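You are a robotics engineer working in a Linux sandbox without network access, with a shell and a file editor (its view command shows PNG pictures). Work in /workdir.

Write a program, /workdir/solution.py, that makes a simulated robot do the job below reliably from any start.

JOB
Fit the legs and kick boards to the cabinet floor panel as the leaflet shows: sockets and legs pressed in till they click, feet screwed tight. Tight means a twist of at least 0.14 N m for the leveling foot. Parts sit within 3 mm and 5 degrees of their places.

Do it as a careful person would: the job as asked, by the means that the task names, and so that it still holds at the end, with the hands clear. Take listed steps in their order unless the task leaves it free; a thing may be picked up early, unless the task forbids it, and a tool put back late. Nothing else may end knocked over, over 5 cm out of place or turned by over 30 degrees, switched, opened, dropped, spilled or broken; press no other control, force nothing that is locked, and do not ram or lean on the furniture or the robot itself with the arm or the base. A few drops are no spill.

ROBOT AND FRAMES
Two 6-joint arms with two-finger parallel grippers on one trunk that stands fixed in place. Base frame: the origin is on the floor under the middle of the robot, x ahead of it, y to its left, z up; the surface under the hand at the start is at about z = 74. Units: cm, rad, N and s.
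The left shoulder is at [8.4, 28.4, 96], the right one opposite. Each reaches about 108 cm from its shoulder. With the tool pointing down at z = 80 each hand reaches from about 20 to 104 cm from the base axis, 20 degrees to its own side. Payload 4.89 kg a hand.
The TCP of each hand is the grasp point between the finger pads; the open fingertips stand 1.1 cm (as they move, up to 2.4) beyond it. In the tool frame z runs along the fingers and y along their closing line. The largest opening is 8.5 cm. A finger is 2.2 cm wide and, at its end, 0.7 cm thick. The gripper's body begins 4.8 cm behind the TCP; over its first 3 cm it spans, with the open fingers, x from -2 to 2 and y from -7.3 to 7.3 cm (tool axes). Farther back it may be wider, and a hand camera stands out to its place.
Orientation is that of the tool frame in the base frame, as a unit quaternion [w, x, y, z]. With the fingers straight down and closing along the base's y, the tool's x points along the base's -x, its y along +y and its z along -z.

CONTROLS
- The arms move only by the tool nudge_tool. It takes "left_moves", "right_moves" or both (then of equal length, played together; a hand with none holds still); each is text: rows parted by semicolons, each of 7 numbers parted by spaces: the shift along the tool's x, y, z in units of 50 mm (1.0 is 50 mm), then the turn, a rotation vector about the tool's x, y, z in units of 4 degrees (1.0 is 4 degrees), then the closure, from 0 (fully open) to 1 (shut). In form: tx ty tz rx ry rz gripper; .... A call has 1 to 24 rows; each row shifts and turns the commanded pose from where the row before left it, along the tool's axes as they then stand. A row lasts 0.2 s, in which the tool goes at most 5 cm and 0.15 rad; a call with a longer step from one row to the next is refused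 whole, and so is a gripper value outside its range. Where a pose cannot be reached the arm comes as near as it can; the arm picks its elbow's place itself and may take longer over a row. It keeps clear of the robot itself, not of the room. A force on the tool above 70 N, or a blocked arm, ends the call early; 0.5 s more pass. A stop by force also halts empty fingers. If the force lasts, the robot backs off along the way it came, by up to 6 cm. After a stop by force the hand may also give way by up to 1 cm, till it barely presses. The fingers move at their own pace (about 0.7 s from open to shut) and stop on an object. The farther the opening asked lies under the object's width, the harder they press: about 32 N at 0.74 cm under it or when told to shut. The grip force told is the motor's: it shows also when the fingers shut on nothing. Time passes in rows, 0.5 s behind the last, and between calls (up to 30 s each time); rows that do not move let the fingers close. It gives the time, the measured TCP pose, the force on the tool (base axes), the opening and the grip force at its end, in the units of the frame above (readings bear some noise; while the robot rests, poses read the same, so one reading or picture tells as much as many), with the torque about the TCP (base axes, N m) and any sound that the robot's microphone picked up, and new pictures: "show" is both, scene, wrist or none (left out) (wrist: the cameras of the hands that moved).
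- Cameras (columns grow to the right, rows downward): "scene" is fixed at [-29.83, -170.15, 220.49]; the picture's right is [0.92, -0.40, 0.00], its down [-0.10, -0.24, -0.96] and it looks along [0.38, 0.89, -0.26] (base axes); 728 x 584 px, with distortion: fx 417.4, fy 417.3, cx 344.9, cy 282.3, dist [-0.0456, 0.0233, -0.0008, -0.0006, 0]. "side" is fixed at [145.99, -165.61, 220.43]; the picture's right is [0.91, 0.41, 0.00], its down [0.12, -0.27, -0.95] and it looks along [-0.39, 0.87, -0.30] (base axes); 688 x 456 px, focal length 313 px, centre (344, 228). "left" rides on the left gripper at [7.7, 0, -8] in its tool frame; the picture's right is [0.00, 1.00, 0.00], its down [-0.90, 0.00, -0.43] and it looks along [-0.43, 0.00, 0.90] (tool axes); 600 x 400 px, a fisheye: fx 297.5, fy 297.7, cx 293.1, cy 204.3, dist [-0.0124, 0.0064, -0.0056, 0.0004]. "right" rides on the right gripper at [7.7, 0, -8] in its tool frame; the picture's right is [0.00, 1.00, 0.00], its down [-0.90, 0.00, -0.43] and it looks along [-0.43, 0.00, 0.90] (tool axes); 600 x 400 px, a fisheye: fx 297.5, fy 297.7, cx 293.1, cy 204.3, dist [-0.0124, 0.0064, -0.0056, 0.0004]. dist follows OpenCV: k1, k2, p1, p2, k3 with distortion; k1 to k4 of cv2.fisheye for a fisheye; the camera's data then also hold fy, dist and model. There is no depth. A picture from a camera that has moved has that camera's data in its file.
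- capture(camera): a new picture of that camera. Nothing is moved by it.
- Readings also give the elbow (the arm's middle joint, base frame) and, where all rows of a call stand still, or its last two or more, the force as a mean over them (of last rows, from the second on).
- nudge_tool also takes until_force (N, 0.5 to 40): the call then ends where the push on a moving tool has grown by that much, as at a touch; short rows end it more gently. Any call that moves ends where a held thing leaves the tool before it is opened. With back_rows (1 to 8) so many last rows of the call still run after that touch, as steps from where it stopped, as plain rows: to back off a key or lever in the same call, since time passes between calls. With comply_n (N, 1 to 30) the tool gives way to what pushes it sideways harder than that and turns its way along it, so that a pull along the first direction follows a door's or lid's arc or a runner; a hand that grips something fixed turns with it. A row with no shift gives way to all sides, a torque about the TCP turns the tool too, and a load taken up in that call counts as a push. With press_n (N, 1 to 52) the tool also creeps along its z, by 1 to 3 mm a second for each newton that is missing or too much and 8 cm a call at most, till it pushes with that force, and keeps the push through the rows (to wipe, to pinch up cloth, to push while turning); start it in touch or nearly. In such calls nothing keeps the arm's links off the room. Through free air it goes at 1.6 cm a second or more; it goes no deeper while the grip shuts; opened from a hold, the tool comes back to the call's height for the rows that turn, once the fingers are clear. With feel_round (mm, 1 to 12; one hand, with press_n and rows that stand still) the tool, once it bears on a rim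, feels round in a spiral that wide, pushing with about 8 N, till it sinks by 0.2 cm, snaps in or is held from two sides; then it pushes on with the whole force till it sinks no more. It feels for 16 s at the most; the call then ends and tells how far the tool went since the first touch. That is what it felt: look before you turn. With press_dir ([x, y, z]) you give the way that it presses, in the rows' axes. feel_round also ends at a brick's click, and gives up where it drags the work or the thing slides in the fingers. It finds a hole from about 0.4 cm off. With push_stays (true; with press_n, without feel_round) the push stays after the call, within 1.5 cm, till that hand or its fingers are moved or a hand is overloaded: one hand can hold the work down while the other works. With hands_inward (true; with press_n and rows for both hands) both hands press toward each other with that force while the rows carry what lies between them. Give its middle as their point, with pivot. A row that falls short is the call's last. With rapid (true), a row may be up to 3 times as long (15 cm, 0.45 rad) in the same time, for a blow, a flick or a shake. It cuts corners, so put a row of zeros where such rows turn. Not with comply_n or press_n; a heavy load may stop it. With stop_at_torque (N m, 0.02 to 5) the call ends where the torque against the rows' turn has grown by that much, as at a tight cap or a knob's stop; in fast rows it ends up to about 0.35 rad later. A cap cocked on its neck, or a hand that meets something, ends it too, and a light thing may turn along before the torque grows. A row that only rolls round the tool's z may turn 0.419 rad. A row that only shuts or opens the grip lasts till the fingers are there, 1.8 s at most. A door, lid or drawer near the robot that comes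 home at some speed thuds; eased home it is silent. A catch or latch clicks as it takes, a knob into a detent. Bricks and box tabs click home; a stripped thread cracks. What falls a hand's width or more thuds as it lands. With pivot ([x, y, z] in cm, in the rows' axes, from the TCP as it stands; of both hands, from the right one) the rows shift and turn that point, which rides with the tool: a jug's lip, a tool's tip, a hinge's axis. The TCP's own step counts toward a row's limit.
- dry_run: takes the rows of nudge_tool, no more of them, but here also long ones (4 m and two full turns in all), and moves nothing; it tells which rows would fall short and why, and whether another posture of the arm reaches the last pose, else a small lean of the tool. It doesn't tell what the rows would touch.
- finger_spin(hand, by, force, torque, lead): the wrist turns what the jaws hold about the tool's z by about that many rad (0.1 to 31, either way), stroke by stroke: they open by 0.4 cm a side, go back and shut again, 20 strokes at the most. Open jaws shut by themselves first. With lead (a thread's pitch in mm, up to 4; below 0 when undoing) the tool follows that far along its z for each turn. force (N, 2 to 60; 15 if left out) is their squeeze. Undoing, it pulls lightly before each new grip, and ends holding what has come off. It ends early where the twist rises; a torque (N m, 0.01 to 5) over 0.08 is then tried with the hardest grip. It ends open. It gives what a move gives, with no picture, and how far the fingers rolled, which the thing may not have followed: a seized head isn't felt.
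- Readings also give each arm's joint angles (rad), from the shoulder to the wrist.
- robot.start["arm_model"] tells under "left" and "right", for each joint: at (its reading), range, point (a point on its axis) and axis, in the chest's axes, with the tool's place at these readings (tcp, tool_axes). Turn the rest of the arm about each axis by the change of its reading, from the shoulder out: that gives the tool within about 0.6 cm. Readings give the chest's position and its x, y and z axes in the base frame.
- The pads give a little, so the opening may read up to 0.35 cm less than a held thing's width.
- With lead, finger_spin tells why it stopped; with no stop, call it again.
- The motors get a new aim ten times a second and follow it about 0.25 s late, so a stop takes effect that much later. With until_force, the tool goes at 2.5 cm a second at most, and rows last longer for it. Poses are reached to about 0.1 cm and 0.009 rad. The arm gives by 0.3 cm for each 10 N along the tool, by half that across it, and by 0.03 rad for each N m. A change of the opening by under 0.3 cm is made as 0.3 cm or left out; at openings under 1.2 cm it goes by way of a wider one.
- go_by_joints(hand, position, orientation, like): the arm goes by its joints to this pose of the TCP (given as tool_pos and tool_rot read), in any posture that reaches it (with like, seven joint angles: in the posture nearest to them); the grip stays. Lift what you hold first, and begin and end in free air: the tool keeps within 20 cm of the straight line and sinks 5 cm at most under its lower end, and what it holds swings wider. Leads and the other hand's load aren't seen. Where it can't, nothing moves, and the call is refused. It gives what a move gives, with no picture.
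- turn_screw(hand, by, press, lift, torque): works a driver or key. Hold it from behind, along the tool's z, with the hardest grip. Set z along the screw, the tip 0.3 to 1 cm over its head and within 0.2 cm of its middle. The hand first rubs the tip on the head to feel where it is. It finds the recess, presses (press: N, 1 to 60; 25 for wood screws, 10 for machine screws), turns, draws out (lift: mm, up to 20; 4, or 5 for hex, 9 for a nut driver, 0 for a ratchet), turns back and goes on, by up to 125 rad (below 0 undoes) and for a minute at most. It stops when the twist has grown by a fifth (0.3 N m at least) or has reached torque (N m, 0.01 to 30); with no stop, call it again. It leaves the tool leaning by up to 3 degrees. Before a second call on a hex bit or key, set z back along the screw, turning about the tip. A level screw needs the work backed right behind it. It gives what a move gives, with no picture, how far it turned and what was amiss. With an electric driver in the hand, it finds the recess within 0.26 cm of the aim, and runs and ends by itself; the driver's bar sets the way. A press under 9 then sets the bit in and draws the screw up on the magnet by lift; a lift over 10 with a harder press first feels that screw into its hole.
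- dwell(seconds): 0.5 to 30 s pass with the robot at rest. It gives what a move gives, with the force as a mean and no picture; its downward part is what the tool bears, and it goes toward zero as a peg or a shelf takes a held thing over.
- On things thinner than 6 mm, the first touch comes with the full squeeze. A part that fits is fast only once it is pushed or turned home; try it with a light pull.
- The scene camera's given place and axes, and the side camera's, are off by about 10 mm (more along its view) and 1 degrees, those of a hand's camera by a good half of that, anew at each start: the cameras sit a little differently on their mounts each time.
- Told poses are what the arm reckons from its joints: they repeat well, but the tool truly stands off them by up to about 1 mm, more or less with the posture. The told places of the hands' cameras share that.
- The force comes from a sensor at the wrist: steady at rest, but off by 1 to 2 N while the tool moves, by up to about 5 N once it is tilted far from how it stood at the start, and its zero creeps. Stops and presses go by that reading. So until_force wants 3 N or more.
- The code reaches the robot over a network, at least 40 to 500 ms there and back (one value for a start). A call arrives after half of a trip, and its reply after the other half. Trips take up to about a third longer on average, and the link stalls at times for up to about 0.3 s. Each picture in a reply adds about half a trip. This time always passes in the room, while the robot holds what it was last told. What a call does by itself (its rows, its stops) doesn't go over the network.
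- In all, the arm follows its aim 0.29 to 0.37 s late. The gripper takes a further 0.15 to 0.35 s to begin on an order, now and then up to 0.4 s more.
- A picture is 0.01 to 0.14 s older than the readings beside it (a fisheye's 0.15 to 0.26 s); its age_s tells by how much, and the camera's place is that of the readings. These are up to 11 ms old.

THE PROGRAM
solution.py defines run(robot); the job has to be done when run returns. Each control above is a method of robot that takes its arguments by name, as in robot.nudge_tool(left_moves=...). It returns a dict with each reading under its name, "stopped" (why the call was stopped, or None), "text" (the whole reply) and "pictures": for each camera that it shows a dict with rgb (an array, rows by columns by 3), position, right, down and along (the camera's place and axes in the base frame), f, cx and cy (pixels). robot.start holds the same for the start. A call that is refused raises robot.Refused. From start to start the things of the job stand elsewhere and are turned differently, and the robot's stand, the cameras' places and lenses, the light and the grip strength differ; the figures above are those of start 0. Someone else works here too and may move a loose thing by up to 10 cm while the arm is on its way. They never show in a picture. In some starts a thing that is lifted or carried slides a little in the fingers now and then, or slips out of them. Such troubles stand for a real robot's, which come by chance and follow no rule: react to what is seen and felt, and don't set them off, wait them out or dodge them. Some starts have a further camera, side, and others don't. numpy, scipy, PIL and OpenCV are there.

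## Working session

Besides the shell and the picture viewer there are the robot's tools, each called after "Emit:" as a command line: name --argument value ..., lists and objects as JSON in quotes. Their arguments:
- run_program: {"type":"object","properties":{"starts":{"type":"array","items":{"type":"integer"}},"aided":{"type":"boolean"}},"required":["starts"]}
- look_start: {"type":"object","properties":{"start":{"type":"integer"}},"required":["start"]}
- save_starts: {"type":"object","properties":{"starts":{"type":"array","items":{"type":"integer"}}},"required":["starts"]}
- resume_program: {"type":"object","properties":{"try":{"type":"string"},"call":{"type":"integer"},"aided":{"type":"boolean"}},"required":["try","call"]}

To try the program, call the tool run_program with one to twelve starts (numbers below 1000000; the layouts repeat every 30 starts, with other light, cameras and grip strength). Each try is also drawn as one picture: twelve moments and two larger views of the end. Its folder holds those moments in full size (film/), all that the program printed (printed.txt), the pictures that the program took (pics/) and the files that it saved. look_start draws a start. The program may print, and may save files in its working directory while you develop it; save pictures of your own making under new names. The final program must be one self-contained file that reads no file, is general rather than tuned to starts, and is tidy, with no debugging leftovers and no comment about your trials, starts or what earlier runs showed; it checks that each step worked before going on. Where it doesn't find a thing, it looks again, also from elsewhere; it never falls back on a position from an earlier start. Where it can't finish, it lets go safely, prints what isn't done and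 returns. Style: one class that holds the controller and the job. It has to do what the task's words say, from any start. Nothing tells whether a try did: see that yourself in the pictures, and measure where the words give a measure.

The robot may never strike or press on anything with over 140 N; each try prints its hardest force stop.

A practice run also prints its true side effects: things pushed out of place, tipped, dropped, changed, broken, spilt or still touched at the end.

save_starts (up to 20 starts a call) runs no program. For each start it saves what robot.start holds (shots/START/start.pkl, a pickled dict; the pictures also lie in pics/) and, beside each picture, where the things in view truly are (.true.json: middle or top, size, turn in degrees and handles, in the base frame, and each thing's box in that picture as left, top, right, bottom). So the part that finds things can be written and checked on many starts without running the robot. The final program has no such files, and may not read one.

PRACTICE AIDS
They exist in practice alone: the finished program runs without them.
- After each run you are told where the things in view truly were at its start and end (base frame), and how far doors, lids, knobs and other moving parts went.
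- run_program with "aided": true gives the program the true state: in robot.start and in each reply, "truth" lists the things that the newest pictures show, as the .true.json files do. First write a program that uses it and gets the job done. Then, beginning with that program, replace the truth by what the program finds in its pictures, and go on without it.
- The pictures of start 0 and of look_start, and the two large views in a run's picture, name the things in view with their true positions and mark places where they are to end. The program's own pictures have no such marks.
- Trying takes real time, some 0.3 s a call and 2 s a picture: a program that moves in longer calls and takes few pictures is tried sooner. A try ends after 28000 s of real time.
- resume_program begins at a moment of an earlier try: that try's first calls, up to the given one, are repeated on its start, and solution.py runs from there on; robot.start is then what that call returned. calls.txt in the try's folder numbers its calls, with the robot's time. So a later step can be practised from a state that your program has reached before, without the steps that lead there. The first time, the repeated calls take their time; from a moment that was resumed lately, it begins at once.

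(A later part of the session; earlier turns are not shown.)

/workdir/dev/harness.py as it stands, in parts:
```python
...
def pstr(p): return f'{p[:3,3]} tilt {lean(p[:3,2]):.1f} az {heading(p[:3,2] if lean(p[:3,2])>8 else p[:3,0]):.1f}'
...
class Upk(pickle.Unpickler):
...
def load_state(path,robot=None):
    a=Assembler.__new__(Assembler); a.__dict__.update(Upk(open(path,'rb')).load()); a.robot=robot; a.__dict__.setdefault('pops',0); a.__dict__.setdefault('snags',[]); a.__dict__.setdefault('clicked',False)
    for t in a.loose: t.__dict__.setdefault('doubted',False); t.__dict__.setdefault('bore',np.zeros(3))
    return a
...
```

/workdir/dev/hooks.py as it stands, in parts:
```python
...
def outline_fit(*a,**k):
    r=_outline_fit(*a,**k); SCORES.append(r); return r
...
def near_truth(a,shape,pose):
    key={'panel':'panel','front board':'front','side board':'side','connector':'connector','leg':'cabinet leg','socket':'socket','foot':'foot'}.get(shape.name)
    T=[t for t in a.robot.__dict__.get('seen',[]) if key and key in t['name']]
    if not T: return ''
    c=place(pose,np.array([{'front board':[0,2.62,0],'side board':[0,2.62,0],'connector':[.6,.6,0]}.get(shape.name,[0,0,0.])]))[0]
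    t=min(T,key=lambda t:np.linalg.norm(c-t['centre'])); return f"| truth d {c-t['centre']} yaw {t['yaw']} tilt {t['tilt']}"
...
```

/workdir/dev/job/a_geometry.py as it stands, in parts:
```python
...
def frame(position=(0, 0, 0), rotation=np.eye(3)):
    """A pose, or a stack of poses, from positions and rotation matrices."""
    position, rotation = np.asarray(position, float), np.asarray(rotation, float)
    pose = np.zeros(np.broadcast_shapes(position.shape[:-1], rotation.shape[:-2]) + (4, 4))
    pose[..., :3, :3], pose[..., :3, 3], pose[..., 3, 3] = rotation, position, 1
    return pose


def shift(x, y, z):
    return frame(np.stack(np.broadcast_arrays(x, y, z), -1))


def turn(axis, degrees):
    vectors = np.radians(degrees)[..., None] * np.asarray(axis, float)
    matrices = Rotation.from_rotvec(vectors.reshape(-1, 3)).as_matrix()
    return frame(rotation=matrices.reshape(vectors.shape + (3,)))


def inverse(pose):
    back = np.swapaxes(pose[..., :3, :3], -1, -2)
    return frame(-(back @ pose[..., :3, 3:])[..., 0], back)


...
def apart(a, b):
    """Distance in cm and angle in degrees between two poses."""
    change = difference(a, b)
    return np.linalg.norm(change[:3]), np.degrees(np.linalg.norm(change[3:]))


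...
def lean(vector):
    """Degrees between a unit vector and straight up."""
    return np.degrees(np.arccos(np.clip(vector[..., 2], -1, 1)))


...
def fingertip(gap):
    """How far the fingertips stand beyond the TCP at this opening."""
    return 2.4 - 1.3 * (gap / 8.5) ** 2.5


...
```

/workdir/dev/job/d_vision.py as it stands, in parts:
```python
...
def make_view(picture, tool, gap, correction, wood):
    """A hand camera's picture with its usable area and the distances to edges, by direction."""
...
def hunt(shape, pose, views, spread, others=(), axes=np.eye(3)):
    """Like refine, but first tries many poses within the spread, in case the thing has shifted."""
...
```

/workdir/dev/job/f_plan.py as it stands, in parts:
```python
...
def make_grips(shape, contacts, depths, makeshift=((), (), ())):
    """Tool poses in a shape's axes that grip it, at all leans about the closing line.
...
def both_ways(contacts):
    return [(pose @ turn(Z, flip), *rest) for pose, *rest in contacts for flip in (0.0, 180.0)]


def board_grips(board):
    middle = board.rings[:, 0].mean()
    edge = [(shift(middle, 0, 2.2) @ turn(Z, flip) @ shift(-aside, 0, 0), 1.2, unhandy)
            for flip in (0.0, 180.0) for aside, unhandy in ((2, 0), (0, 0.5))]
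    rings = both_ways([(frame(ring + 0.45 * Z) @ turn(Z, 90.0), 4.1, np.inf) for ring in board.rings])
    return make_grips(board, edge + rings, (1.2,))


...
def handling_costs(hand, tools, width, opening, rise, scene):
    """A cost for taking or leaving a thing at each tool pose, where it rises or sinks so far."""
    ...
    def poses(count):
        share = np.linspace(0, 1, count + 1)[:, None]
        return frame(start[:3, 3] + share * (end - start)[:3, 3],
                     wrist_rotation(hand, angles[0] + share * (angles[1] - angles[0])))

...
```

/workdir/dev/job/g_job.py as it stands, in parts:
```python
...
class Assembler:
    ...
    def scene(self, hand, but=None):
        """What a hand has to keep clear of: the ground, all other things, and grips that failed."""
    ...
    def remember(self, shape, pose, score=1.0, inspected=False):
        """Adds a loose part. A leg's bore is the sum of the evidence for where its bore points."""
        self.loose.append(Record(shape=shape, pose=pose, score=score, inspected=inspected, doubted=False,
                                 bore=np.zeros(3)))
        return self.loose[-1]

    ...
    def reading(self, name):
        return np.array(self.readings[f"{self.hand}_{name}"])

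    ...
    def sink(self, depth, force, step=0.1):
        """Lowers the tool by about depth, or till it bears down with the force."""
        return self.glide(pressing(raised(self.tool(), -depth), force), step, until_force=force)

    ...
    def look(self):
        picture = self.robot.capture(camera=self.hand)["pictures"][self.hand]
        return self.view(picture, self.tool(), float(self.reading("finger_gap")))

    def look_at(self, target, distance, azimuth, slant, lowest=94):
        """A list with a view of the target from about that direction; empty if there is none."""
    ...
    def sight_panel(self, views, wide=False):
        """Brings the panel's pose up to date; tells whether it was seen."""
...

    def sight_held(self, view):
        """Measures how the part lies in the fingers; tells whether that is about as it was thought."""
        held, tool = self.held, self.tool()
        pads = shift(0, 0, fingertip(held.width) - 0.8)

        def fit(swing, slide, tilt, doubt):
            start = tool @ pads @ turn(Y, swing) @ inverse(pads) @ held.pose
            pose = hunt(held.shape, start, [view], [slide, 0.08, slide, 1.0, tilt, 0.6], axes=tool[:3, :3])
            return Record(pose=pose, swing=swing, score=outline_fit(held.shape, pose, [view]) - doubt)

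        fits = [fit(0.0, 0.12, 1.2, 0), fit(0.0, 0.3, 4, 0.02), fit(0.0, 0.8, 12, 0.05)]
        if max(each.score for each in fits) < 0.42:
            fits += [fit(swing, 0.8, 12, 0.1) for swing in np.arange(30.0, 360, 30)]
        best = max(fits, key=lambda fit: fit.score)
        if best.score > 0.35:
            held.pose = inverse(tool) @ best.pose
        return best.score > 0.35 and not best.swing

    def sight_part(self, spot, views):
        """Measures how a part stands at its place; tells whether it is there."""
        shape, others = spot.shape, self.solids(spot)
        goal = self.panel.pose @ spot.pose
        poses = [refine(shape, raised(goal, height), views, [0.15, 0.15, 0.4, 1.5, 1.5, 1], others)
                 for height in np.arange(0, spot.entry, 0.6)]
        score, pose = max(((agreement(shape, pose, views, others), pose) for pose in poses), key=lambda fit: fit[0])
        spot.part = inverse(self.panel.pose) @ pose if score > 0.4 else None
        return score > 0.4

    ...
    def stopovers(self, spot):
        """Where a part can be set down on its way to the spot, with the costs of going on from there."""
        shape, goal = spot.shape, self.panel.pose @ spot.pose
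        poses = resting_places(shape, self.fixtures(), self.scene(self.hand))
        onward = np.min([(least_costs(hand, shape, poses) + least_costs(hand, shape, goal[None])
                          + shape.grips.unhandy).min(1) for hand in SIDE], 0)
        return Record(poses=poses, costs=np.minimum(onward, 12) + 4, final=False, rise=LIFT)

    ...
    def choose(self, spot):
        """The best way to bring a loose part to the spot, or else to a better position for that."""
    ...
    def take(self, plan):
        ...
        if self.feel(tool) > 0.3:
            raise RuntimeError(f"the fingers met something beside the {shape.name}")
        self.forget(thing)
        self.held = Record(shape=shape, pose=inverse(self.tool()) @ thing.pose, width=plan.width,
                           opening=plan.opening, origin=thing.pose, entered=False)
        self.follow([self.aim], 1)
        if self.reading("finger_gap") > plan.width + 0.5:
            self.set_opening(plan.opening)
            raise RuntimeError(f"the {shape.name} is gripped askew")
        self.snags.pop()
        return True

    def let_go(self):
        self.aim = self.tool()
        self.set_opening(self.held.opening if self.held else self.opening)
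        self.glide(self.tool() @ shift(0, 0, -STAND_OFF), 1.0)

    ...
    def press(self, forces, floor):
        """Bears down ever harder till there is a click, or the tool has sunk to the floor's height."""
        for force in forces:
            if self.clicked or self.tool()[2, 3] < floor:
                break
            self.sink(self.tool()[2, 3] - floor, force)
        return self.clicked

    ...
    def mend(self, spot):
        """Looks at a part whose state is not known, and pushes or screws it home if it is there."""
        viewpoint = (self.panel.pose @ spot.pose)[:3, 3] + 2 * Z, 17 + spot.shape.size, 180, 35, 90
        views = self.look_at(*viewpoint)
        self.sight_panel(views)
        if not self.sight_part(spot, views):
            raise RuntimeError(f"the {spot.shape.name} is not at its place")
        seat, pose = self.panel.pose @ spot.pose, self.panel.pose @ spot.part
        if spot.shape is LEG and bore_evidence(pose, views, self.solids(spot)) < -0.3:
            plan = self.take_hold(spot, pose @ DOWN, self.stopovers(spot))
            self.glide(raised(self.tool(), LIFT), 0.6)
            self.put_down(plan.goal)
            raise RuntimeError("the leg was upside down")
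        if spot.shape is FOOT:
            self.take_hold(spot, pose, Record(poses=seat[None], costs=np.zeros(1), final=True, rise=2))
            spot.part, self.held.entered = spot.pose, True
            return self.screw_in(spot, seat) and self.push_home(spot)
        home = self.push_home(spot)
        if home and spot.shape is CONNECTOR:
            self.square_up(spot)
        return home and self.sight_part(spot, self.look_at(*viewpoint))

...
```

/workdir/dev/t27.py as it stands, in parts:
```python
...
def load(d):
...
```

```bash
cd /workdir; for s in 124:105,156 139:108,156 128:104,137; do echo "--- ${s%%:*}"; sed -n ${s##*:}p runs/027_start${s%%:*}/log.txt | grep -v 'sink [01]\.[0-9][0-9] 3 free\|^$' | sed 's/in row.*//; s/gap 1.2.*//' | awk '!/sink/ || !p {print} {p=/sink/}' | cut -c1-165; done
```

```text
--- 124
[ 195  570.7   103] ===== leg [-8.5 -9.5]
[ 195  570.7   103] plan right leg [ 73.98 -29.04  76.79] tilt 90.0 az -87.9 cost 6.3 final True open 5.2 lean 20->70 cam [-11.27  -0.    -1.69] tcp [-1.12  0.    2.
[ 200  583.7   105] inspect True leg [ 74.26 -29.05  76.83] tilt 90.0 az -88.1 0.72 bore 2.32 moved [0.29 0.2 ] | truth d [ 0.06 -0.05  0.03] yaw 5.0 tilt 89
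[ 200  583.7   106] plan right leg [ 74.26 -29.05  76.83] tilt 90.0 az -88.1 cost 6.1 final True open 5.2 lean 20->70 cam [-11.27  -0.    -1.69] tcp [-1.12 -0.    2.
[ 205  597.4   106] take [ 74.31 -29.01  76.82] tilt 90.2 az -87.8 moved [0.06 0.4 ] score [0.54] gap 3.16 34.9 F [-0.9 -1.  -0.4] | truth d [ 0.01 -0.01  0.02] yaw 
[ 210  609.5   106]   held d [-0.02  0.06  0.04] [ 0.44  1.05 -0.5 ] score [0.62 0.62 0.67] | truth d [ 0.05 -0.04  0.09] yaw 154.0 tilt 1
[ 210  609.5   106]   panel d [-0.02 -0.03 -0.07] [0.03 0.06 0.15] score 0.54 | truth d [0.1  0.01 0.03] yaw -90.0 tilt 0
[ 216  621.3   106]   sink 0.96 5 stop r p [ 69.35 -18.15  85.46] F [-1.3 -0.1  1.7] T [0.09 0.1  0.23] gap 3.13 
[ 218  624.6   106] enter False 0.93 lined [0.06 0.01 0.01] [-0.21  0.29 -0.35]
[ 221  628.3   106]   held d [-0.06  0.    0.02] [-0.09 -0.24  0.09] score [0.68 0.7  0.7 ] | truth d [ 0.04 -0.06  0.09] yaw 155.0 tilt 1
[ 221  628.3   107]   panel d [ 0.03 -0.02  0.02] [ 0.02  0.01 -0.02] score 0.54 | truth d [ 0.12 -0.01  0.04] yaw -90.0 tilt 0
[ 226  638.9   107]   sink 0.96 5 stop r p [ 69.22 -18.15  85.36] F [-2.   0.2  1.3] T [0.13 0.1  0.24] gap 3.13 
[ 228  642.2   107] enter False 0.96 lined [ 0.   -0.    0.01] [-0.27 -0.33  0.18]
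[ 231  645.8   107]   held d [ 0.02  0.   -0.09] [ 0.15  2.54 -0.21] score [0.64 0.68 0.69] | truth d [-0.01  0.    0.14] yaw 154.0 tilt 1
[ 231  645.8   107]   panel d [-0.01  0.02  0.01] [ 0.    0.02 -0.02] score 0.57 | truth d [0.11 0.01 0.05] yaw -90.0 tilt 0
[ 236  656.2   107]   sink 1.00 5 stop r p [ 69.19 -18.14  85.37] F [-1.4  0.1  2.1] T [0.07 0.08 0.21] gap 3.13 
[ 238  659.8   107] enter False 0.96 lined [0.02 0.01 0.05] [-0.17 -0.1   0.22]
[ 240  664.1   107]   sink 0.99 5 stop r p [ 69.35 -18.17  85.4 ] F [-2.  -0.5  1.8] T [0.11 0.05 0.3 ] gap 3.13 
[ 242  667.5   107] enter False 0.96 lined [0.02 0.03 0.04] [-0.16  0.15  0.06]
[ 244  671.8   107]   sink 0.99 5 stop r p [ 69.22 -18.24  85.39] F [-1.6 -0.6  1.7] T [0.1  0.04 0.29] gap 3.13 
[ 246  675.1   107] enter False 0.97 lined [0.01 0.01 0.04] [-0.19 -0.1   0.06]
[ 248  679.2   107]   sink 0.95 5 stop r p [ 69.29 -18.06  85.4 ] F [-1.  -0.4  2.5] T [0.13 0.07 0.29] gap 3.13 
[ 250  682.9   107] enter False 0.95 lined [0.01 0.   0.  ] [-0.32  0.17  0.08]
[ 257  699.3   111]   panel d [-0.06 -0.   -0.02] [ 0.04 -0.08 -0.27] score 0.69 | truth d [0.05 0.01 0.03] yaw -90.0 tilt 0
[ 259  707.6   111]   held d [0.07 0.03 0.  ] [ 0.03 -4.37 -0.05] score [0.61 0.64 0.63] | truth d [-0.05  0.02  0.16] yaw 145.0 tilt 8
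[ 259  707.6   111]   panel d [ 0.06 -0.01  0.03] [-0.01  0.03  0.37] score 0.56 | truth d [ 0.12 -0.    0.06] yaw -90.0 tilt 0
[ 263  716.2   111]   sink 0.96 5 stop r p [ 69.37 -18.33  85.57] F [-1.3 -0.1  1.9] T [0.03 0.01 0.19] gap 3.04 
[ 265  719.7   111] enter False 0.98 lined [-0.02  0.02  0.01] [-0.31 -0.07 -0.09]
[ 267  723.7   111]   sink 0.99 5 stop r p [ 69.63 -18.14  85.57] F [-1.1 -0.1  2.1] T [ 0.12 -0.01  0.25] gap 3.04 
[ 269  727.3   111] enter False 1.01 lined [-0.04  0.02  0.04] [-0.51 -0.3  -0.06]
[ 273  734.8   111]   sink 0.91 5 stop r p [ 69.33 -18.17  85.54] F [-1.4 -0.1  1.9] T [0.07 0.   0.2 ] gap 2.99 
[ 275  738.3   111] enter False 0.93 lined [-0.06 -0.02 -0.04] [-0.24 -0.01 -0.18]
[ 279  745.5   111]   sink 0.93 5 stop r p [ 69.61 -18.34  85.58] F [-1.3 -0.5  2.3] T [0.08 0.   0.26] gap 2.99 
[ 281  749.1   111] enter False 0.98 lined [ 0.06  0.04 -0.02] [-0.21 -0.24 -0.29]
[ 284  752.8   111]   held d [-0.   -0.    0.12] [-1.92 -4.06 -0.28] score [0.62 0.67 0.66] | truth d [0.08 0.04 0.07] yaw 145.0 tilt 3
[ 284  752.8   112]   panel d [-0.    0.01 -0.01] [-0.    0.02 -0.09] score 0.53 | truth d [0.12 0.   0.05] yaw -90.0 tilt 0
[ 290  766.1   112]   sink 0.95 5 free r p [ 69.55 -18.21  84.87] F [-1.8 -0.1  0.5] T [ 0.06 -0.01  0.21] gap 2.99 
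[ 290  766.1   112] enter True -0.64 lined [ 0.07  0.05 -0.  ] [-0.37 -0.06 -0.23]
[ 291  771.9   112]   sound heard: snap
[ 291  771.9   112]   sink 1.66 28 free r p [ 69.5  -18.17  83.51] F [-5.6  1.6 22.3] T [-0.02 -0.02  0.19] gap 2.99 
[ 291  771.9   112]   release at 0.01
[ 293  776.7   112] secure True
--- 139
[ 189  455.2    91] plan right leg [ 71.99 -32.21  76.78] tilt 90.1 az -128.0 cost 6.0 final True open 5.2 lean 30->60 cam [-11.81  -0.    -1.57] tcp [-1.03  0.    1
[ 194  467.4    93] inspect True leg [ 72.2  -32.34  76.82] tilt 90.1 az -128.1 0.71 bore 2.06 moved [0.25 0.09] | truth d [-0.1  -0.04  0.02] yaw -38.0 tilt 90
[ 194  467.4    93] plan right leg [ 72.2  -32.34  76.82] tilt 90.1 az -128.1 cost 6.1 final True open 5.2 lean 20->70 cam [-11.27   0.    -1.69] tcp [-1.12  0.    2
[ 199  479.6    93] take [ 72.21 -32.32  76.84] tilt 89.7 az -127.8 moved [0.03 0.48] score [0.73] gap 3.16 40.9 F [-0.5  0.2 -1.7] | truth d [-0.19 -0.02  0.04] yaw
[ 205  492.2    94]   held d [ 0.01 -0.   -0.01] [ 0.16  1.03 -0.15] score [0.67 0.68 0.66] | truth d [-0.06 -0.04  0.05] yaw 156.0 tilt 1
[ 205  492.2    94]   panel d [0.12 0.04 0.09] [ 0.05 -0.04  0.21] score 0.57 | truth d [-0.02  0.07  0.12] yaw -90.0 tilt 0
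[ 209  499.7    94]   sink 0.93 5 stop r p [ 69.11 -17.87  85.4 ] F [-1.2  0.3 -3.5] T [-0.11 -0.45  0.01] gap 3.16 
[ 211  502.4    94] enter False 0.97 lined [-0.    0.01 -0.02] [-0.08 -0.13  0.2 ]
[ 214  505.5    94]   held d [ 0.01  0.02 -0.01] [0.   0.4  0.01] score [0.61 0.61 0.59] | truth d [-0.07  0.04  0.02] yaw 156.0 tilt 1
[ 214  505.5    94]   panel d [0.   0.03 0.02] [ 0.05 -0.01  0.03] score 0.60 | truth d [-0.02  0.1   0.14] yaw -90.0 tilt 0
[ 218  512.9    94]   sink 0.96 5 stop r p [ 69.07 -17.91  85.37] F [-1.4  1.1 -2.4] T [-0.1  -0.34 -0.08] gap 3.12 
[ 220  515.7    94] enter False 1.02 lined [ 0.02 -0.01  0.01] [-0.16 -0.04  0.01]
[ 223  518.8    95]   held d [ 0.01  0.02 -0.  ] [-0.02  0.08  0.02] score [0.61 0.6  0.6 ] | truth d [-0.09 -0.02  0.08] yaw 156.0 tilt 1
[ 223  518.8    95]   panel d [-0.01  0.    0.  ] [0.04 0.01 0.04] score 0.60 | truth d [-0.03  0.1   0.15] yaw -90.0 tilt 0
[ 229  529.4    95]   sink 1.01 5 stop r p [ 68.98 -17.88  85.25] F [-2.   0.7 -3.4] T [-0.11 -0.4  -0.01] gap 3.12 
[ 231  532.2    95] enter False 1.06 lined [-0.01  0.06  0.06] [-0.15  0.01  0.  ]
[ 235  538.3    95]   sink 0.94 5 stop r p [ 69.24 -17.96  85.55] F [-1.   1.2 -2.2] T [-0.14 -0.5  -0.07] gap 3.12 
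[ 237  541.2    95] enter False 0.97 lined [ 0.02 -0.03 -0.01] [-0.15  0.01  0.  ]
[ 240  546.4    95]   sink 0.98 5 stop r p [ 69.08 -17.95  85.4 ] F [-2.7  1.3 -1.9] T [-0.09 -0.3  -0.07] gap 3.12 
[ 242  549.3    95] enter False 0.94 lined [0.01 0.04 0.03] [-0.15  0.01  0.  ]
[ 246  555.9    95]   sink 0.86 5 stop r p [ 69.11 -17.85  85.39] F [-1.3  0.4 -3.2] T [-0.17 -0.47 -0.06] gap 3.12 
[ 248  558.6    95] enter False 1.01 lined [ 0.02  0.05 -0.09] [-0.13  0.01  0.16]
[ 255  573.0    98]   panel d [ 0.01 -0.06 -0.08] [-0.07 -0.03 -0.39] score 0.71 | truth d [-0.03  0.04  0.06] yaw -90.0 tilt 0
[ 257  580.3    98]   held d [-0.01 -0.01 -0.03] [-0.18  0.67  0.21] score [0.67 0.65 0.65] | truth d [-0.14 -0.01  0.11] yaw 154.0 tilt 1
[ 257  580.3    99]   panel d [0.04 0.03 0.07] [ 0.04 -0.    0.42] score 0.55 | truth d [0.02 0.07 0.14] yaw -90.0 tilt 0
[ 261  587.9    99]   sink 0.91 5 stop r p [ 69.01 -17.89  85.3 ] F [-2.5  1.4 -2.3] T [-0.08 -0.27 -0.07] gap 3.12 
[ 263  590.8    99] enter False 1.00 lined [ 0.02  0.02 -0.04] [-0.16  0.2  -0.08]
[ 265  594.3    99]   sink 0.92 5 stop r p [ 69.31 -17.9   85.53] F [-0.9  0.7 -1.4] T [-0.1  -0.4  -0.05] gap 3.12 
[ 267  597.2    99] enter False 1.00 lined [-0.01  0.   -0.03] [-0.13  0.19  0.08]
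[ 271  604.2    99]   sink 0.93 5 stop r p [ 68.94 -17.84  85.32] F [-1.5  0.5 -2.9] T [-0.13 -0.48 -0.03] gap 3.12 
[ 273  606.9    99] enter False 1.00 lined [-0.02 -0.02 -0.02] [-0.05 -0.4   0.05]
[ 277  613.1    99]   sink 0.95 5 stop r p [ 69.22 -18.01  85.53] F [-1.2  0.9 -2. ] T [-0.13 -0.44 -0.03] gap 3.12 
[ 279  616.0    99] enter False 1.00 lined [-0.   -0.03 -0.  ] [-0.23 -0.05  0.17]
[ 282  619.1    99]   held d [0.05 0.04 0.01] [-0.03  0.32  0.04] score [0.63 0.64 0.64] | truth d [-0.08  0.01  0.08] yaw 154.0 tilt 2
[ 282  619.1    99]   panel d [-0.01  0.03  0.  ] [0.05 0.03 0.02] score 0.59 | truth d [0.   0.1  0.14] yaw -90.0 tilt 0
[ 288  630.5    99]   sink 0.96 5 free r p [ 68.91 -17.84  84.89] F [-1.1  0.6 -3.1] T [-0.11 -0.41 -0.02] gap 3.12 
[ 288  630.5    99] enter True -0.59 lined [ 0.03 -0.01  0.01] [-0.17  0.06  0.08]
[ 289  636.1    99]   sound heard: snap
[ 289  636.1    99]   sink 1.71 28 free r p [ 68.96 -17.85  83.4 ] F [-3.3 -2.3 13.5] T [-0.28 -0.09 -0.11] gap 3.12 
--- 128
[ 177  506.8    91] plan right leg [ 85.98 -36.77  76.82] tilt 90.0 az 30.5 cost 6.6 final True open 5.2 lean 25->70 cam [-11.25   3.01  -3.46] tcp [-1.44  0.39  1.0
[ 184  528.8    94] inspect True leg [ 86.05 -36.74  76.78] tilt 90.0 az 30.5 0.76 bore 1.02 moved [0.08 0.06] | truth d [-0.05 -0.04 -0.02] yaw 120.0 tilt 90
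[ 184  528.8    94] plan right leg [ 86.05 -36.74  76.78] tilt 90.0 az 30.5 cost 6.6 final True open 5.2 lean 25->70 cam [-11.25   3.01  -3.46] tcp [-1.44  0.39  1.0
[ 189  543.0    94] take [ 86.04 -36.75  76.85] tilt 89.9 az 30.8 moved [0.07 0.3 ] score [0.78] gap 3.15 31.8 F [ 0.5 -0.4  0.4] | truth d [-0.06 -0.05  0.05] yaw 1
[ 192  550.3    94]   held d [-0.06 -0.03 -0.08] [ 0.03  0.51 -0.06] score [0.72 0.71 0.7 ] | truth d [-0.15  0.06 -0.01] yaw -178.0 tilt 0
[ 192  550.3    94]   panel d [-0.02 -0.01 -0.06] [0.06 0.04 0.27] score 0.55 | truth d [0.02 0.03 0.01] yaw -87.0 tilt 0
[ 198  563.0    94]   sink 1.03 5 stop r p [ 70.71 -22.44  83.48] F [-2.5  4.2  0.8] T [-0.09  0.02 -0.53] gap 3.15 
[ 200  566.4    94] enter False 1.01 lined [-0.05  0.02  0.08] [ 0.09 -0.06  0.16]
[ 203  570.1    95]   held d [ 0.03 -0.03 -0.01] [ 0.    0.19 -0.02] score [0.75 0.75 0.75] | truth d [-0.12  0.02 -0.05] yaw -178.0 tilt 0
[ 203  570.1    95]   panel d [-0.01 -0.03 -0.02] [0.   0.07 0.03] score 0.55 | truth d [ 0.01  0.01 -0.01] yaw -87.0 tilt 0
[ 209  582.7    95]   sink 0.93 5 stop r p [ 70.87 -22.4   83.58] F [-1.6  4.7  0.9] T [-0.13 -0.09 -0.63] gap 3.15 
[ 211  586.3    95] enter False 0.95 lined [ 0.1   0.05 -0.02] [0.13 0.05 0.07]
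[ 214  590.0    95]   held d [ 0.   -0.02  0.02] [ 0.    0.17 -0.02] score [0.74 0.73 0.73] | truth d [-0.12  0.04 -0.06] yaw -178.0 tilt 0
[ 214  590.0    95]   panel d [ 0.02 -0.   -0.  ] [0.02 0.01 0.1 ] score 0.57 | truth d [ 0.03  0.   -0.01] yaw -87.0 tilt 0
[ 219  601.0    95]   sink 0.94 5 stop r p [ 70.62 -22.41  83.4 ] F [-2.1  5.   0.2] T [-0.12 -0.04 -0.62] gap 3.15 
[ 221  604.5    95] enter False 0.99 lined [ 0.02 -0.04 -0.01] [ 0.16  0.05 -0.  ]
[ 224  610.7    95]   sink 1.02 5 stop r p [ 70.96 -22.52  83.6 ] F [-1.8  4.8  1.3] T [-0.15 -0.1  -0.59] gap 3.15 
[ 226  614.3    95] enter False 0.99 lined [-0.   -0.03  0.07] [ 0.23  0.04 -0.09]
[ 230  622.1    95]   sink 0.91 5 stop r p [ 70.8  -22.58  83.58] F [-1.1  4.9  1.1] T [-0.17 -0.15 -0.62] gap 3.15 
[ 232  625.7    95] enter False 0.97 lined [ 0.02 -0.08 -0.04] [ 0.15  0.21 -0.16]
[ 236  633.4    95]   sink 0.95 5 stop r p [ 70.78 -22.39  83.56] F [-2.2  4.3  0.1] T [-0.14 -0.09 -0.57] gap 3.15 
[ 238  636.9    95] enter False 1.00 lined [-0.02 -0.02  0.  ] [ 0.14  0.11 -0.15]
[ 245  653.5    99]   panel d [-0.16 -0.03 -0.01] [ 0.06 -0.08 -0.35] score 0.73 | truth d [-0.13 -0.03 -0.02] yaw -87.0 tilt 0
[ 247  661.4    99]   held d [-0.01  0.02  0.02] [ 0.12  0.18 -0.14] score [0.71 0.71 0.71] | truth d [-0.19 -0.01 -0.02] yaw -179.0 tilt 0
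[ 247  661.4    99]   panel d [0.06 0.04 0.02] [ 0.01 -0.03  0.08] score 0.55 | truth d [-0.07  0.01 -0.  ] yaw -87.0 tilt 0
[ 251  671.9    99]   sink 1.03 5 free r p [ 70.51 -22.45  82.87] F [-1.6  7.8  0. ] T [-0.05  0.02 -0.67] gap 3.15 
[ 251  671.9    99] enter True -0.62 lined [-0.03  0.    0.08] [-0.3  -0.44  0.03]
[ 252  677.7    99]   sound heard: snap
```

```bash
cd /workdir; sed -n 130,206p dev/job/d_vision.py; cat dev/t23.py; cat dev/t33.py | head -40
```

```text
    """Like refine, but first tries many poses within the spread, in case the thing has shifted."""
    outlines = [(view, *outline(view, shape, pose, others)[:2]) for view in views]
    outlines = [(view, place(inverse(pose), points[:120]), along[:120] @ pose[:3, :3])
                for view, points, along in outlines if len(points) > 5]

    def rate(poses, slack):
        scores = np.zeros(len(poses))
        for view, points, along in outlines:
            miss, usable = edge_distance(view, place(poses, points), along @ poses[:, :3, :3].swapaxes(1, 2))
            scores += (usable / (1 + (miss / slack) ** 2)).sum(1)
        return scores

    random, poses = np.random.default_rng(0), pose[None]
    for scale, slack in ((1, 4), (0.35, 2.5), (0.12, 1.5)):
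        changes = random.normal(size=(len(poses), 600 // len(poses), 6)) * scale
        changes = changes * np.r_[spread[:3], np.radians(spread[3:])] @ np.kron(np.eye(2), axes).T
        tried = varied(poses[:, None], changes).reshape(-1, 4, 4)
        poses = tried[np.argsort(-rate(tried, slack))[:10]]
    near = refine(shape, pose, views, spread, others, axes=axes)
    far = refine(shape, poses[0], views, spread, others, (2, 1.5, 1.2, 1.2), axes)
    scores = rate(np.array([near, far]), 1.5)
    return far if scores[1] > 1.08 * scores[0] else near


def find_hole(view, point):
    """The pixel of the dark round hole near a point of the panel's top, or None."""
    cell, half = 0.04, 3.0
    across = np.arange(-half, half, cell)
    grid = point + np.stack([*np.meshgrid(across, across), np.zeros((len(across),) * 2)], -1)
    patch = cv2.remap(view.image[..., 0], np.float32(project(view, grid)), None, cv2.INTER_LINEAR)
    _, _, stats, centres = cv2.connectedComponentsWithStats(np.uint8(patch < 0.55 * np.median(patch)))
    holes = [centre for (_, _, width, height, area), centre in zip(stats[1:], centres[1:])
             if 0.8 < area * cell ** 2 < 2.5 and abs(width - height) < 8 and area > 0.7 * width * height]
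    if len(holes) != 1 or np.linalg.norm(view.camera[:3, 3] - point) > 48:
        return None
    pixel = project(view, point + [*(holes[0] * cell - half), 0])
    return pixel if view.usable.flat[pixel_index(view, pixel)] else None


def calibrate(views, panel):
    """A camera's offset on its mount and the panel's pose, from the holes; None if they are too few."""
    sightings = [(view, number, find_hole(view, point))
                 for view in views for number, point in enumerate(place(panel, HOLES))]
    sightings = [sighting for sighting in sightings if sighting[2] is not None]
    if len(sightings) < 8:
        return None

    def poses(change):
        level = frame(panel[:3, 3] + change[6:9]) @ turn(Z, heading(panel[:3, 0]) + np.degrees(change[9]))
        return varied(np.eye(4), change[:6]), level

    def misses(change):
        correction, pose = poses(change)
        holes = place(pose, HOLES)
        pixels = [project(Record(**{**vars(view), "camera": view.told @ correction}), holes[number]) - pixel
                  for view, number, pixel in sightings]
        return np.r_[np.concatenate(pixels), (pose[2, 3] - PANEL.rests[0][2, 3] - TABLE) / 0.1]

    def slopes(change):
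        return np.stack([misses(change + step) - misses(change - step) for step in np.eye(10) / 2000], 1) * 1000

    fit = least_squares(misses, np.zeros(10), slopes, loss="soft_l1", f_scale=0.5)
    return poses(fit.x) if np.percentile(np.abs(fit.fun), 85) < 0.5 else None


def colours(views, points):
    """The colours of the points, in all views that show them."""
    indices = [pixel_index(view, project(view, points)) for view in views]
    return np.concatenate([view.image.reshape(-1, 3)[index[view.usable.flat[index]]]
                           for view, index in zip(views, indices)])


def likely_wood(view, middle):
    """The usual colour of the yellower things that lie round a place on the table."""
    found = colours([view], place(middle, np.mgrid[-14:14, -22:22, 0:1].reshape(3, -1).T))
    yellow = found @ (1, 1, -2)
    return np.median(found[yellow >= np.percentile(yellow, 35)], 0)
import sys; sys.path.insert(0,'/workdir/dev')
from top import *
print({k:len(v.grips.poses) for k,v in SHAPES.items() if hasattr(v,'grips')})
for f in sys.argv[1:]:
    a=load_state(f); a.robot=Record(n=0); a.__class__=Dev
    print(f); a.choose(a.next_spot())
from top import *
d=sys.argv[1]; xy=np.array(eval(sys.argv[2])); lo,hi=int(sys.argv[3]),int(sys.argv[4]); last=None
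for n,(name,kw,r) in enumerate(records(d)):
    if lo<=n<=hi and r.get('truth'):
        o=[(t['name'][:14],t['centre'],t['tilt'],t['yaw']) for t in r['truth'] if np.linalg.norm(np.array(t['centre'][:2])-xy)<float(sys.argv[5])]
        if o!=last: print(n,o)
        last=o
```

```bash
cd /workdir; python3 - <<'E'
import re
p='dev/job/g_job.py'; s=open(p).read()
old=s[s.index("    def sight_held(self, view):"):s.index("    def sight_part(self")]
new='''    def sight_held(self, view):
        """Measures how the part lies in the fingers; tells whether that is about as it was thought."""
        held, tool = self.held, self.tool()
        pads, length = shift(0, 0, fingertip(held.width) - 0.8), X if held.shape.size > 6 else Z

        def fit(slide, tilt, doubt, swing=0.0, along=0.0):
            start = tool @ pads @ turn(Y, swing) @ inverse(pads) @ held.pose @ frame(along * length)
            pose = hunt(held.shape, start, [view], [slide, 0.08, slide, 1.0, tilt, 0.6], axes=tool[:3, :3])
            return Record(pose=pose, score=outline_fit(held.shape, pose, [view]) - doubt)

        fits = [fit(0.12, 1.2, 0), fit(0.3, 4, 0.02), fit(0.8, 12, 0.05)]
        if max(each.score for each in fits) < 0.56:
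            slides = np.arange(1.5, held.shape.size - 1, 1.5)
            fits += [fit(0.6, 12, 0.08, along=along) for along in (*slides, *-slides)]
        if max(each.score for each in fits) < 0.42:
            fits += [fit(0.8, 12, 0.1, swing) for swing in np.arange(30.0, 360, 30)]
        best = max(fits, key=lambda fit: fit.score)
        distance, degrees = apart(best.pose, tool @ held.pose)
        if best.score > 0.35:
            held.pose = inverse(tool) @ best.pose
        return best.score > 0.35 and distance < 3.5 and degrees < 30

'''
s=s.replace(old,new)
old='''            raise RuntimeError(f"the {shape.name} is gripped askew")
        self.snags.pop()
        return True
'''
new='''            raise RuntimeError(f"the {shape.name} is gripped askew")
        self.snags.pop()
        if shape.size > 6 and not self.sight_held(self.look()) and not thing.doubted:
            self.remember(shape, self.tool() @ self.held.pose).doubted = True
            self.let_go()
        return self.held is not None
'''
assert old in s; s=s.replace(old,new)
old='''        for force in forces:
            if self.clicked or self.tool()[2, 3] < floor:
                break
            self.sink(self.tool()[2, 3] - floor, force)
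'''
new='''        zero = self.reading("contact_force")[2]
        for force in forces:
            lacking = force + zero - self.reading("contact_force")[2]
            if lacking > 3 and not self.clicked and self.tool()[2, 3] > floor:
                self.sink(self.tool()[2, 3] - floor, min(lacking, force))
'''
assert old in s; s=s.replace(old,new)
old='''        views = self.look_at(*viewpoint)
        self.sight_panel(views)
        if not self.sight_part'''
print(old in s)
open(p,'w').write(s)
p='dev/job/f_plan.py'; s=open(p).read()
old='''    return make_grips(board, edge + rings, (1.2,))
'''
new='''    off_centre = both_ways([(shift(middle + aside, 0, 2.2), 1.2) for aside in (-4.5, 4.5)])
    return make_grips(board, edge + rings, (1.2,), (off_centre, (1.2, 0.2), (5, 25, 45)))
'''
assert old in s; s=s.replace(old,new); open(p,'w').write(s)
E
cat > dev/t43.py <<'E'
# regression of sight_held on held.pkl dumps; optional slide of the prior
from top import *
import copy
mode=sys.argv[1]
class A(Assembler):
    def __init__(s): pass
    def tool(s): return s.T
rng=np.random.default_rng(1)
for d in sum([sorted(glob.glob(g)) for g in sys.argv[2:]],[]):
    f=open(d+'/held.pkl','rb'); last=None
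    while 1:
        try: n,held,shot,cam,seen=Upk(f).load()
        except EOFError: break
        if mode=='slide' and (held.shape.size<4 or last==held.origin.tobytes()): continue
        last=held.origin.tobytes()
        a=A(); a.T=shot[1]; a.held=held; a.robot=Record(seen=seen); v=make_view(*shot,cam.correction,cam.wood)
        al=0
        if mode=='slide':
            al=rng.uniform(.8,held.shape.size-2.5)*rng.choice([-1,1]); held.pose=held.pose@frame(al*(X if held.shape.size>6 else Z))
        p=held.pose; del SCORES[:]; t=time.process_time(); r=a.sight_held(v); tr=near_truth(a,held.shape,a.T@held.pose)
        e=np.linalg.norm(np.array(re.findall(r'-?\d+\.\d*',tr.split('yaw')[0]),float)) if tr else 0
        if mode=='slide' or len(SCORES)>3 or e>.4: print(d[-12:],n,held.shape.name,f'al {al:.1f}',r,np.array(apart(p,held.pose)),f'first {max(SCORES[:3]):.2f} best {max(SCORES):.2f} err {e:.2f} t {time.process_time()-t:.1f}')
E
cd dev; python3 t43.py plain '../runs/02[47]_start*' 2>&1 | tail -40; python3 t23.py ../runs/027_start137/st_0398_sideboard.pkl
```

```text
True
024_start101 96 socket al 0.0 True [0.17 0.39] first 0.53 best 0.55 err 0.21 t 0.1
Traceback (most recent call last):
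  File "/workdir/dev/t43.py", line 10, in <module>
    f=open(d+'/held.pkl','rb'); last=None
FileNotFoundError: [Errno 2] No such file or directory: '../runs/024_start102/held.pkl'
{'socket': 63, 'leg': 270, 'foot': 83, 'front board': 124, 'side board': 124, 'connector': 708}
../runs/027_start137/st_0398_sideboard.pkl
```

```bash
cd /workdir/dev; python3 t43.py slide '../runs/027_start12*' 2>&1 | tail -60
```

```text
027_start122 127 leg al 1.4 True [1.37 1.46] first 0.66 best 0.66 err 0.09 t 0.1
027_start122 152 leg al 1.0 True [0.9  1.24] first 0.74 best 0.74 err 0.04 t 0.1
027_start122 197 leg al -1.9 True [1.9  0.84] first 0.60 best 0.63 err 0.14 t 0.1
027_start122 221 leg al -1.3 True [1.37 2.6 ] first 0.71 best 0.71 err 0.15 t 0.1
027_start122 240 leg al -1.8 True [1.92 2.57] first 0.75 best 0.75 err 0.16 t 0.1
027_start122 257 front board al -6.7 False [6.83 1.51] first 0.39 best 0.59 err 0.24 t 0.7
027_start122 276 side board al 1.1 True [1.07 0.63] first 0.66 best 0.66 err 0.12 t 0.1
027_start122 302 connector al 1.6 True [1.81 1.31] first 0.53 best 0.59 err 0.17 t 0.2
027_start122 320 connector al -1.3 True [1.17 0.85] first 0.69 best 0.69 err 0.08 t 0.1
027_start124 137 leg al 1.2 True [1.28 0.81] first 0.54 best 0.58 err 0.13 t 0.1
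027_start124 167 leg al 1.3 True [1.3  0.77] first 0.61 best 0.61 err 0.15 t 0.1
027_start124 184 leg al -1.3 True [1.27 1.92] first 0.66 best 0.66 err 0.17 t 0.1
027_start124 210 leg al 1.0 True [1.05 1.82] first 0.65 best 0.65 err 0.13 t 0.1
027_start124 303 front board al -8.9 False [10.26  1.25] first 0.28 best 0.70 err 18.99 t 0.7
027_start124 322 side board al -3.5 False [3.57 0.44] first 0.31 best 0.70 err 0.19 t 0.7
027_start124 346 connector al -2.2 True [2.13 0.45] first 0.45 best 0.54 err 0.17 t 0.2
027_start126 118 leg al -2.0 True [1.93 0.84] first 0.63 best 0.63 err 0.12 t 0.1
027_start126 142 leg al 1.5 True [1.47 0.63] first 0.74 best 0.74 err 0.08 t 0.1
027_start126 167 leg al 1.1 True [1.14 1.04] first 0.43 best 0.70 err 0.12 t 0.1
027_start126 191 leg al -2.0 True [2.04 1.05] first 0.38 best 0.67 err 0.19 t 0.1
027_start126 231 front board al -6.3 False [6.3  0.31] first 0.41 best 0.65 err 0.05 t 0.5
027_start126 250 side board al -6.9 False [6.87 1.01] first 0.42 best 0.70 err 0.03 t 0.5
027_start126 275 connector al -1.9 True [2.08 0.61] first 0.60 best 0.60 err 0.19 t 0.2
027_start126 295 connector al 2.1 True [2.19 2.66] first 0.59 best 0.66 err 0.18 t 0.2
027_start126 315 connector al 0.9 True [0.64 1.68] first 0.66 best 0.66 err 0.22 t 0.1
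027_start126 335 connector al 1.4 True [1.44 1.64] first 0.68 best 0.68 err 0.07 t 0.1
027_start126 355 connector al -0.9 True [1.   0.44] first 0.71 best 0.71 err 0.07 t 0.1
027_start126 406 connector al 2.0 True [1.84 0.95] first 0.67 best 0.67 err 0.21 t 0.1
027_start126 425 connector al 1.6 True [1.63 1.08] first 0.77 best 0.77 err 0.03 t 0.1
027_start127 122 leg al -1.8 True [1.98 0.91] first 0.58 best 0.71 err 0.27 t 0.2
027_start127 152 leg al 1.4 True [1.47 1.19] first 0.69 best 0.69 err 0.12 t 0.1
027_start127 177 leg al 1.7 True [1.6  1.42] first 0.80 best 0.80 err 0.18 t 0.1
027_start127 197 leg al 1.0 True [0.91 0.83] first 0.77 best 0.77 err 0.13 t 0.1
027_start127 214 leg al 1.6 True [1.58 1.95] first 0.46 best 0.70 err 0.20 t 0.1
027_start127 233 front board al 9.3 False [9.17 1.06] first 0.22 best 0.68 err 0.09 t 0.7
027_start127 254 side board al -8.7 False [8.95 0.17] first 0.22 best 0.46 err 0.43 t 1.4
027_start127 267 side board al -2.7 True [2.66 0.49] first 0.71 best 0.71 err 0.15 t 0.1
027_start127 290 connector al -2.0 True [2.15 1.27] first 0.54 best 0.54 err 0.14 t 0.2
027_start128 118 leg al 1.8 True [1.94 1.22] first 0.46 best 0.66 err 0.07 t 0.2
027_start128 142 leg al 1.4 True [1.52 4.15] first 0.76 best 0.76 err 0.30 t 0.1
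027_start128 167 leg al 1.1 True [1.08 2.47] first 0.62 best 0.62 err 0.09 t 0.1
027_start128 192 leg al -1.6 True [1.66 1.02] first 0.71 best 0.71 err 0.19 t 0.1
027_start128 263 front board al -8.5 False [8.59 0.66] first 0.43 best 0.65 err 0.11 t 0.7
027_start128 282 side board al 3.6 False [3.51 0.94] first 0.15 best 0.71 err 0.21 t 0.7
027_start128 308 connector al 1.1 True [1.38 2.47] first 0.57 best 0.61 err 0.31 t 0.2
027_start128 321 connector al 1.9 True [2.18 0.98] first 0.52 best 0.54 err 0.33 t 0.2
```

```bash
cd /workdir/dev; grep -n '^\[ 303' ../runs/027_start124/log.txt | cut -c1-200; sed -i "s/    f=open(d+'\/held.pkl','rb'); last=None/    if not os.path.exists(d+'\/held.pkl'): continue\n    f=open(d+'\/held.pkl','rb'); last=None/" t43.py; python3 t43.py plain '../runs/02[47]_start*' 2>&1 | tail -40; cat > t44.py <<'E'
from top import *
a=load_state('../runs/027_start137/st_0269_sideboard.pkl'); a.robot=Record(n=0); a.__class__=Dev
for p in (shift(88.02,-24.34,78.),):
    th=a.remember(SIDE_BOARD,p@turn(Z,-3.)@turn(X,-28.)); 
    print(pstr(th.pose)); g=SIDE_BOARD.grips; sc=a.scene('right',th)
    tools=th.pose@g.poses
    for i,t in enumerate(tools):
        c=handling_costs('right',t[None],g.widths[i],g.widths[i]+1,LIFT,sc)[0]
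        if np.isfinite(c): print(i,g.poses[i][:3,3],c,lean(-t[:3,2]),g.shallow[i])
    print(a.choose(a.steps[3][0]) is not None)
    st=a.stopovers(a.steps[3][0]); print(len(st.poses),st.costs)
E
python3 t44.py
```

```text
160:[ 303  799.0   112]   held d [0.14 0.02 0.06] [-0.1   0.99 -0.07] score [0.66 0.69 0.68] | truth d [ 0.04  0.   -0.07] yaw -89.0 tilt 0
161:[ 303  799.0   113]   panel d [-0.04  0.09  0.04] [-0.01 -0.04 -0.28] score 0.62 | truth d [0.08 0.09 0.09] yaw -90.0 tilt 0
024_start108 159 socket al 0.0 True [0.08 0.09] first 0.55 best 0.55 err 0.13 t 0.2
024_start108 249 leg al 0.0 True [0.33 2.45] first 0.56 best 0.63 err 0.11 t 0.2
024_start108 322 connector al 0.0 True [0.05 0.22] first 0.64 best 0.64 err 0.42 t 0.1
024_start108 693 foot al 0.0 True [0.13 1.27] first 0.55 best 0.57 err 0.03 t 0.1
024_start116 93 socket al 0.0 True [0.13 1.08] first 0.54 best 0.54 err 0.19 t 0.2
024_start116 307 connector al 0.0 True [0.17 0.88] first 0.52 best 0.55 err 0.23 t 0.2
024_start118 332 connector al 0.0 True [0.23 1.98] first 0.59 best 0.59 err 0.14 t 0.2
/024_start87 218 front board al 0.0 False [4.97 0.9 ] first 0.40 best 0.47 err 4.97 t 1.0
/024_start87 230 front board al 0.0 True [0.46 5.55] first 0.46 best 0.53 err 0.76 t 0.8
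/024_start95 77 socket al 0.0 True [0.08 0.15] first 0.56 best 0.59 err 0.08 t 0.1
/024_start95 114 socket al 0.0 True [0.09 0.31] first 0.55 best 0.58 err 0.04 t 0.1
/024_start95 362 foot al 0.0 True [0.19 0.53] first 0.59 best 0.59 err 0.12 t 0.1
/024_start99 248 connector al 0.0 True [0.22 0.73] first 0.52 best 0.52 err 0.21 t 0.2
027_start122 66 socket al 0.0 True [0.12 0.6 ] first 0.56 best 0.56 err 0.08 t 0.2
027_start122 85 socket al 0.0 True [0.09 0.3 ] first 0.54 best 0.55 err 0.16 t 0.2
027_start124 98 socket al 0.0 True [ 0.38 12.73] first 0.60 best 0.60 err 0.14 t 0.1
027_start124 346 connector al 0.0 True [0.07 0.41] first 0.55 best 0.55 err 0.15 t 0.1
027_start127 65 socket al 0.0 True [0.05 0.27] first 0.46 best 0.46 err 0.13 t 0.2
027_start127 82 socket al 0.0 True [0.12 0.72] first 0.52 best 0.56 err 0.07 t 0.2
027_start127 101 socket al 0.0 True [0.08 0.75] first 0.51 best 0.52 err 0.18 t 0.1
027_start127 290 connector al 0.0 True [0.07 0.68] first 0.54 best 0.54 err 0.09 t 0.2
027_start128 47 socket al 0.0 True [0.06 0.73] first 0.56 best 0.56 err 0.07 t 0.1
027_start128 83 socket al 0.0 True [0.04 0.24] first 0.52 best 0.55 err 0.14 t 0.1
027_start128 100 socket al 0.0 True [0.07 0.15] first 0.54 best 0.54 err 0.16 t 0.1
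027_start130 276 connector al 0.0 True [0.19 1.23] first 0.55 best 0.55 err 0.15 t 0.2
027_start135 104 socket al 0.0 True [0.09 0.21] first 0.59 best 0.59 err 0.17 t 0.1
027_start136 102 socket al 0.0 True [0.09 1.92] first 0.53 best 0.53 err 0.15 t 0.1
027_start136 111 socket al 0.0 True [0.04 0.28] first 0.55 best 0.57 err 0.14 t 0.1
027_start136 148 leg al 0.0 True [0.05 0.7 ] first 0.56 best 0.56 err 0.13 t 0.1
027_start136 171 leg al 0.0 True [0.09 1.29] first 0.54 best 0.54 err 0.05 t 0.1
027_start136 269 connector al 0.0 True [0.03 0.33] first 0.48 best 0.49 err 0.04 t 0.2
027_start137 228 side board al 0.0 False [0. 0.] first 0.27 best 0.34 err 8.80 t 1.0
027_start139 85 socket al 0.0 True [0.06 0.44] first 0.57 best 0.58 err 0.09 t 0.1
027_start139 143 leg al 0.0 True [0.07 0.62] first 0.55 best 0.55 err 0.05 t 0.2
027_start139 346 connector al 0.0 True [0.09 0.53] first 0.51 best 0.51 err 0.26 t 0.2
027_start140 64 socket al 0.0 True [0.11 0.3 ] first 0.54 best 0.55 err 0.18 t 0.1
027_start140 83 socket al 0.0 True [0.09 0.58] first 0.50 best 0.51 err 0.18 t 0.1
027_start140 254 connector al 0.0 True [0.09 0.65] first 0.56 best 0.56 err 0.23 t 0.2
027_start142 65 socket al 0.0 True [0.1  0.37] first 0.50 best 0.50 err 0.24 t 0.2
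027_start142 139 leg al 0.0 True [0.06 0.11] first 0.55 best 0.61 err 0.18 t 0.2
[ 88.02 -24.34  78.  ] tilt 28.0 az 87.0
83 [-5.96  0.    3.39] 2.0137198156469402 28.407330856469038 2.8000000000000007
88 [-6.05  0.    4.38] 1.7330994926906138 28.407330856469038 8.8
93 [-5.96  0.    3.39] 3.238589869414003 28.407330856469038 2.8000000000000007
98 [-6.05  0.    4.38] 2.884609629461092 28.407330856469038 8.8
104 [3.04 0.   3.39] 1.1176238296602152 28.407330856469038 2.8000000000000007
109 [2.95 0.   4.38] 1.3357598029335458 28.407330856469038 8.8
118 [2.95 0.   4.38] 2.315002356328024 28.407330856469038 8.8
[   0  754.2     4] plan right side board [ 88.02 -24.34  78.  ] tilt 28.0 az 87.0 cost 8.2 final False open 3.2 lean 28->5 cam [-5.33  0.   10.68] tcp [3.04 0.   3.39] goal [ 76.   -31.01  79.26] (0.5s)
True
6 [ 4.07  4.07 16.    4.07 16.    5.88]
```

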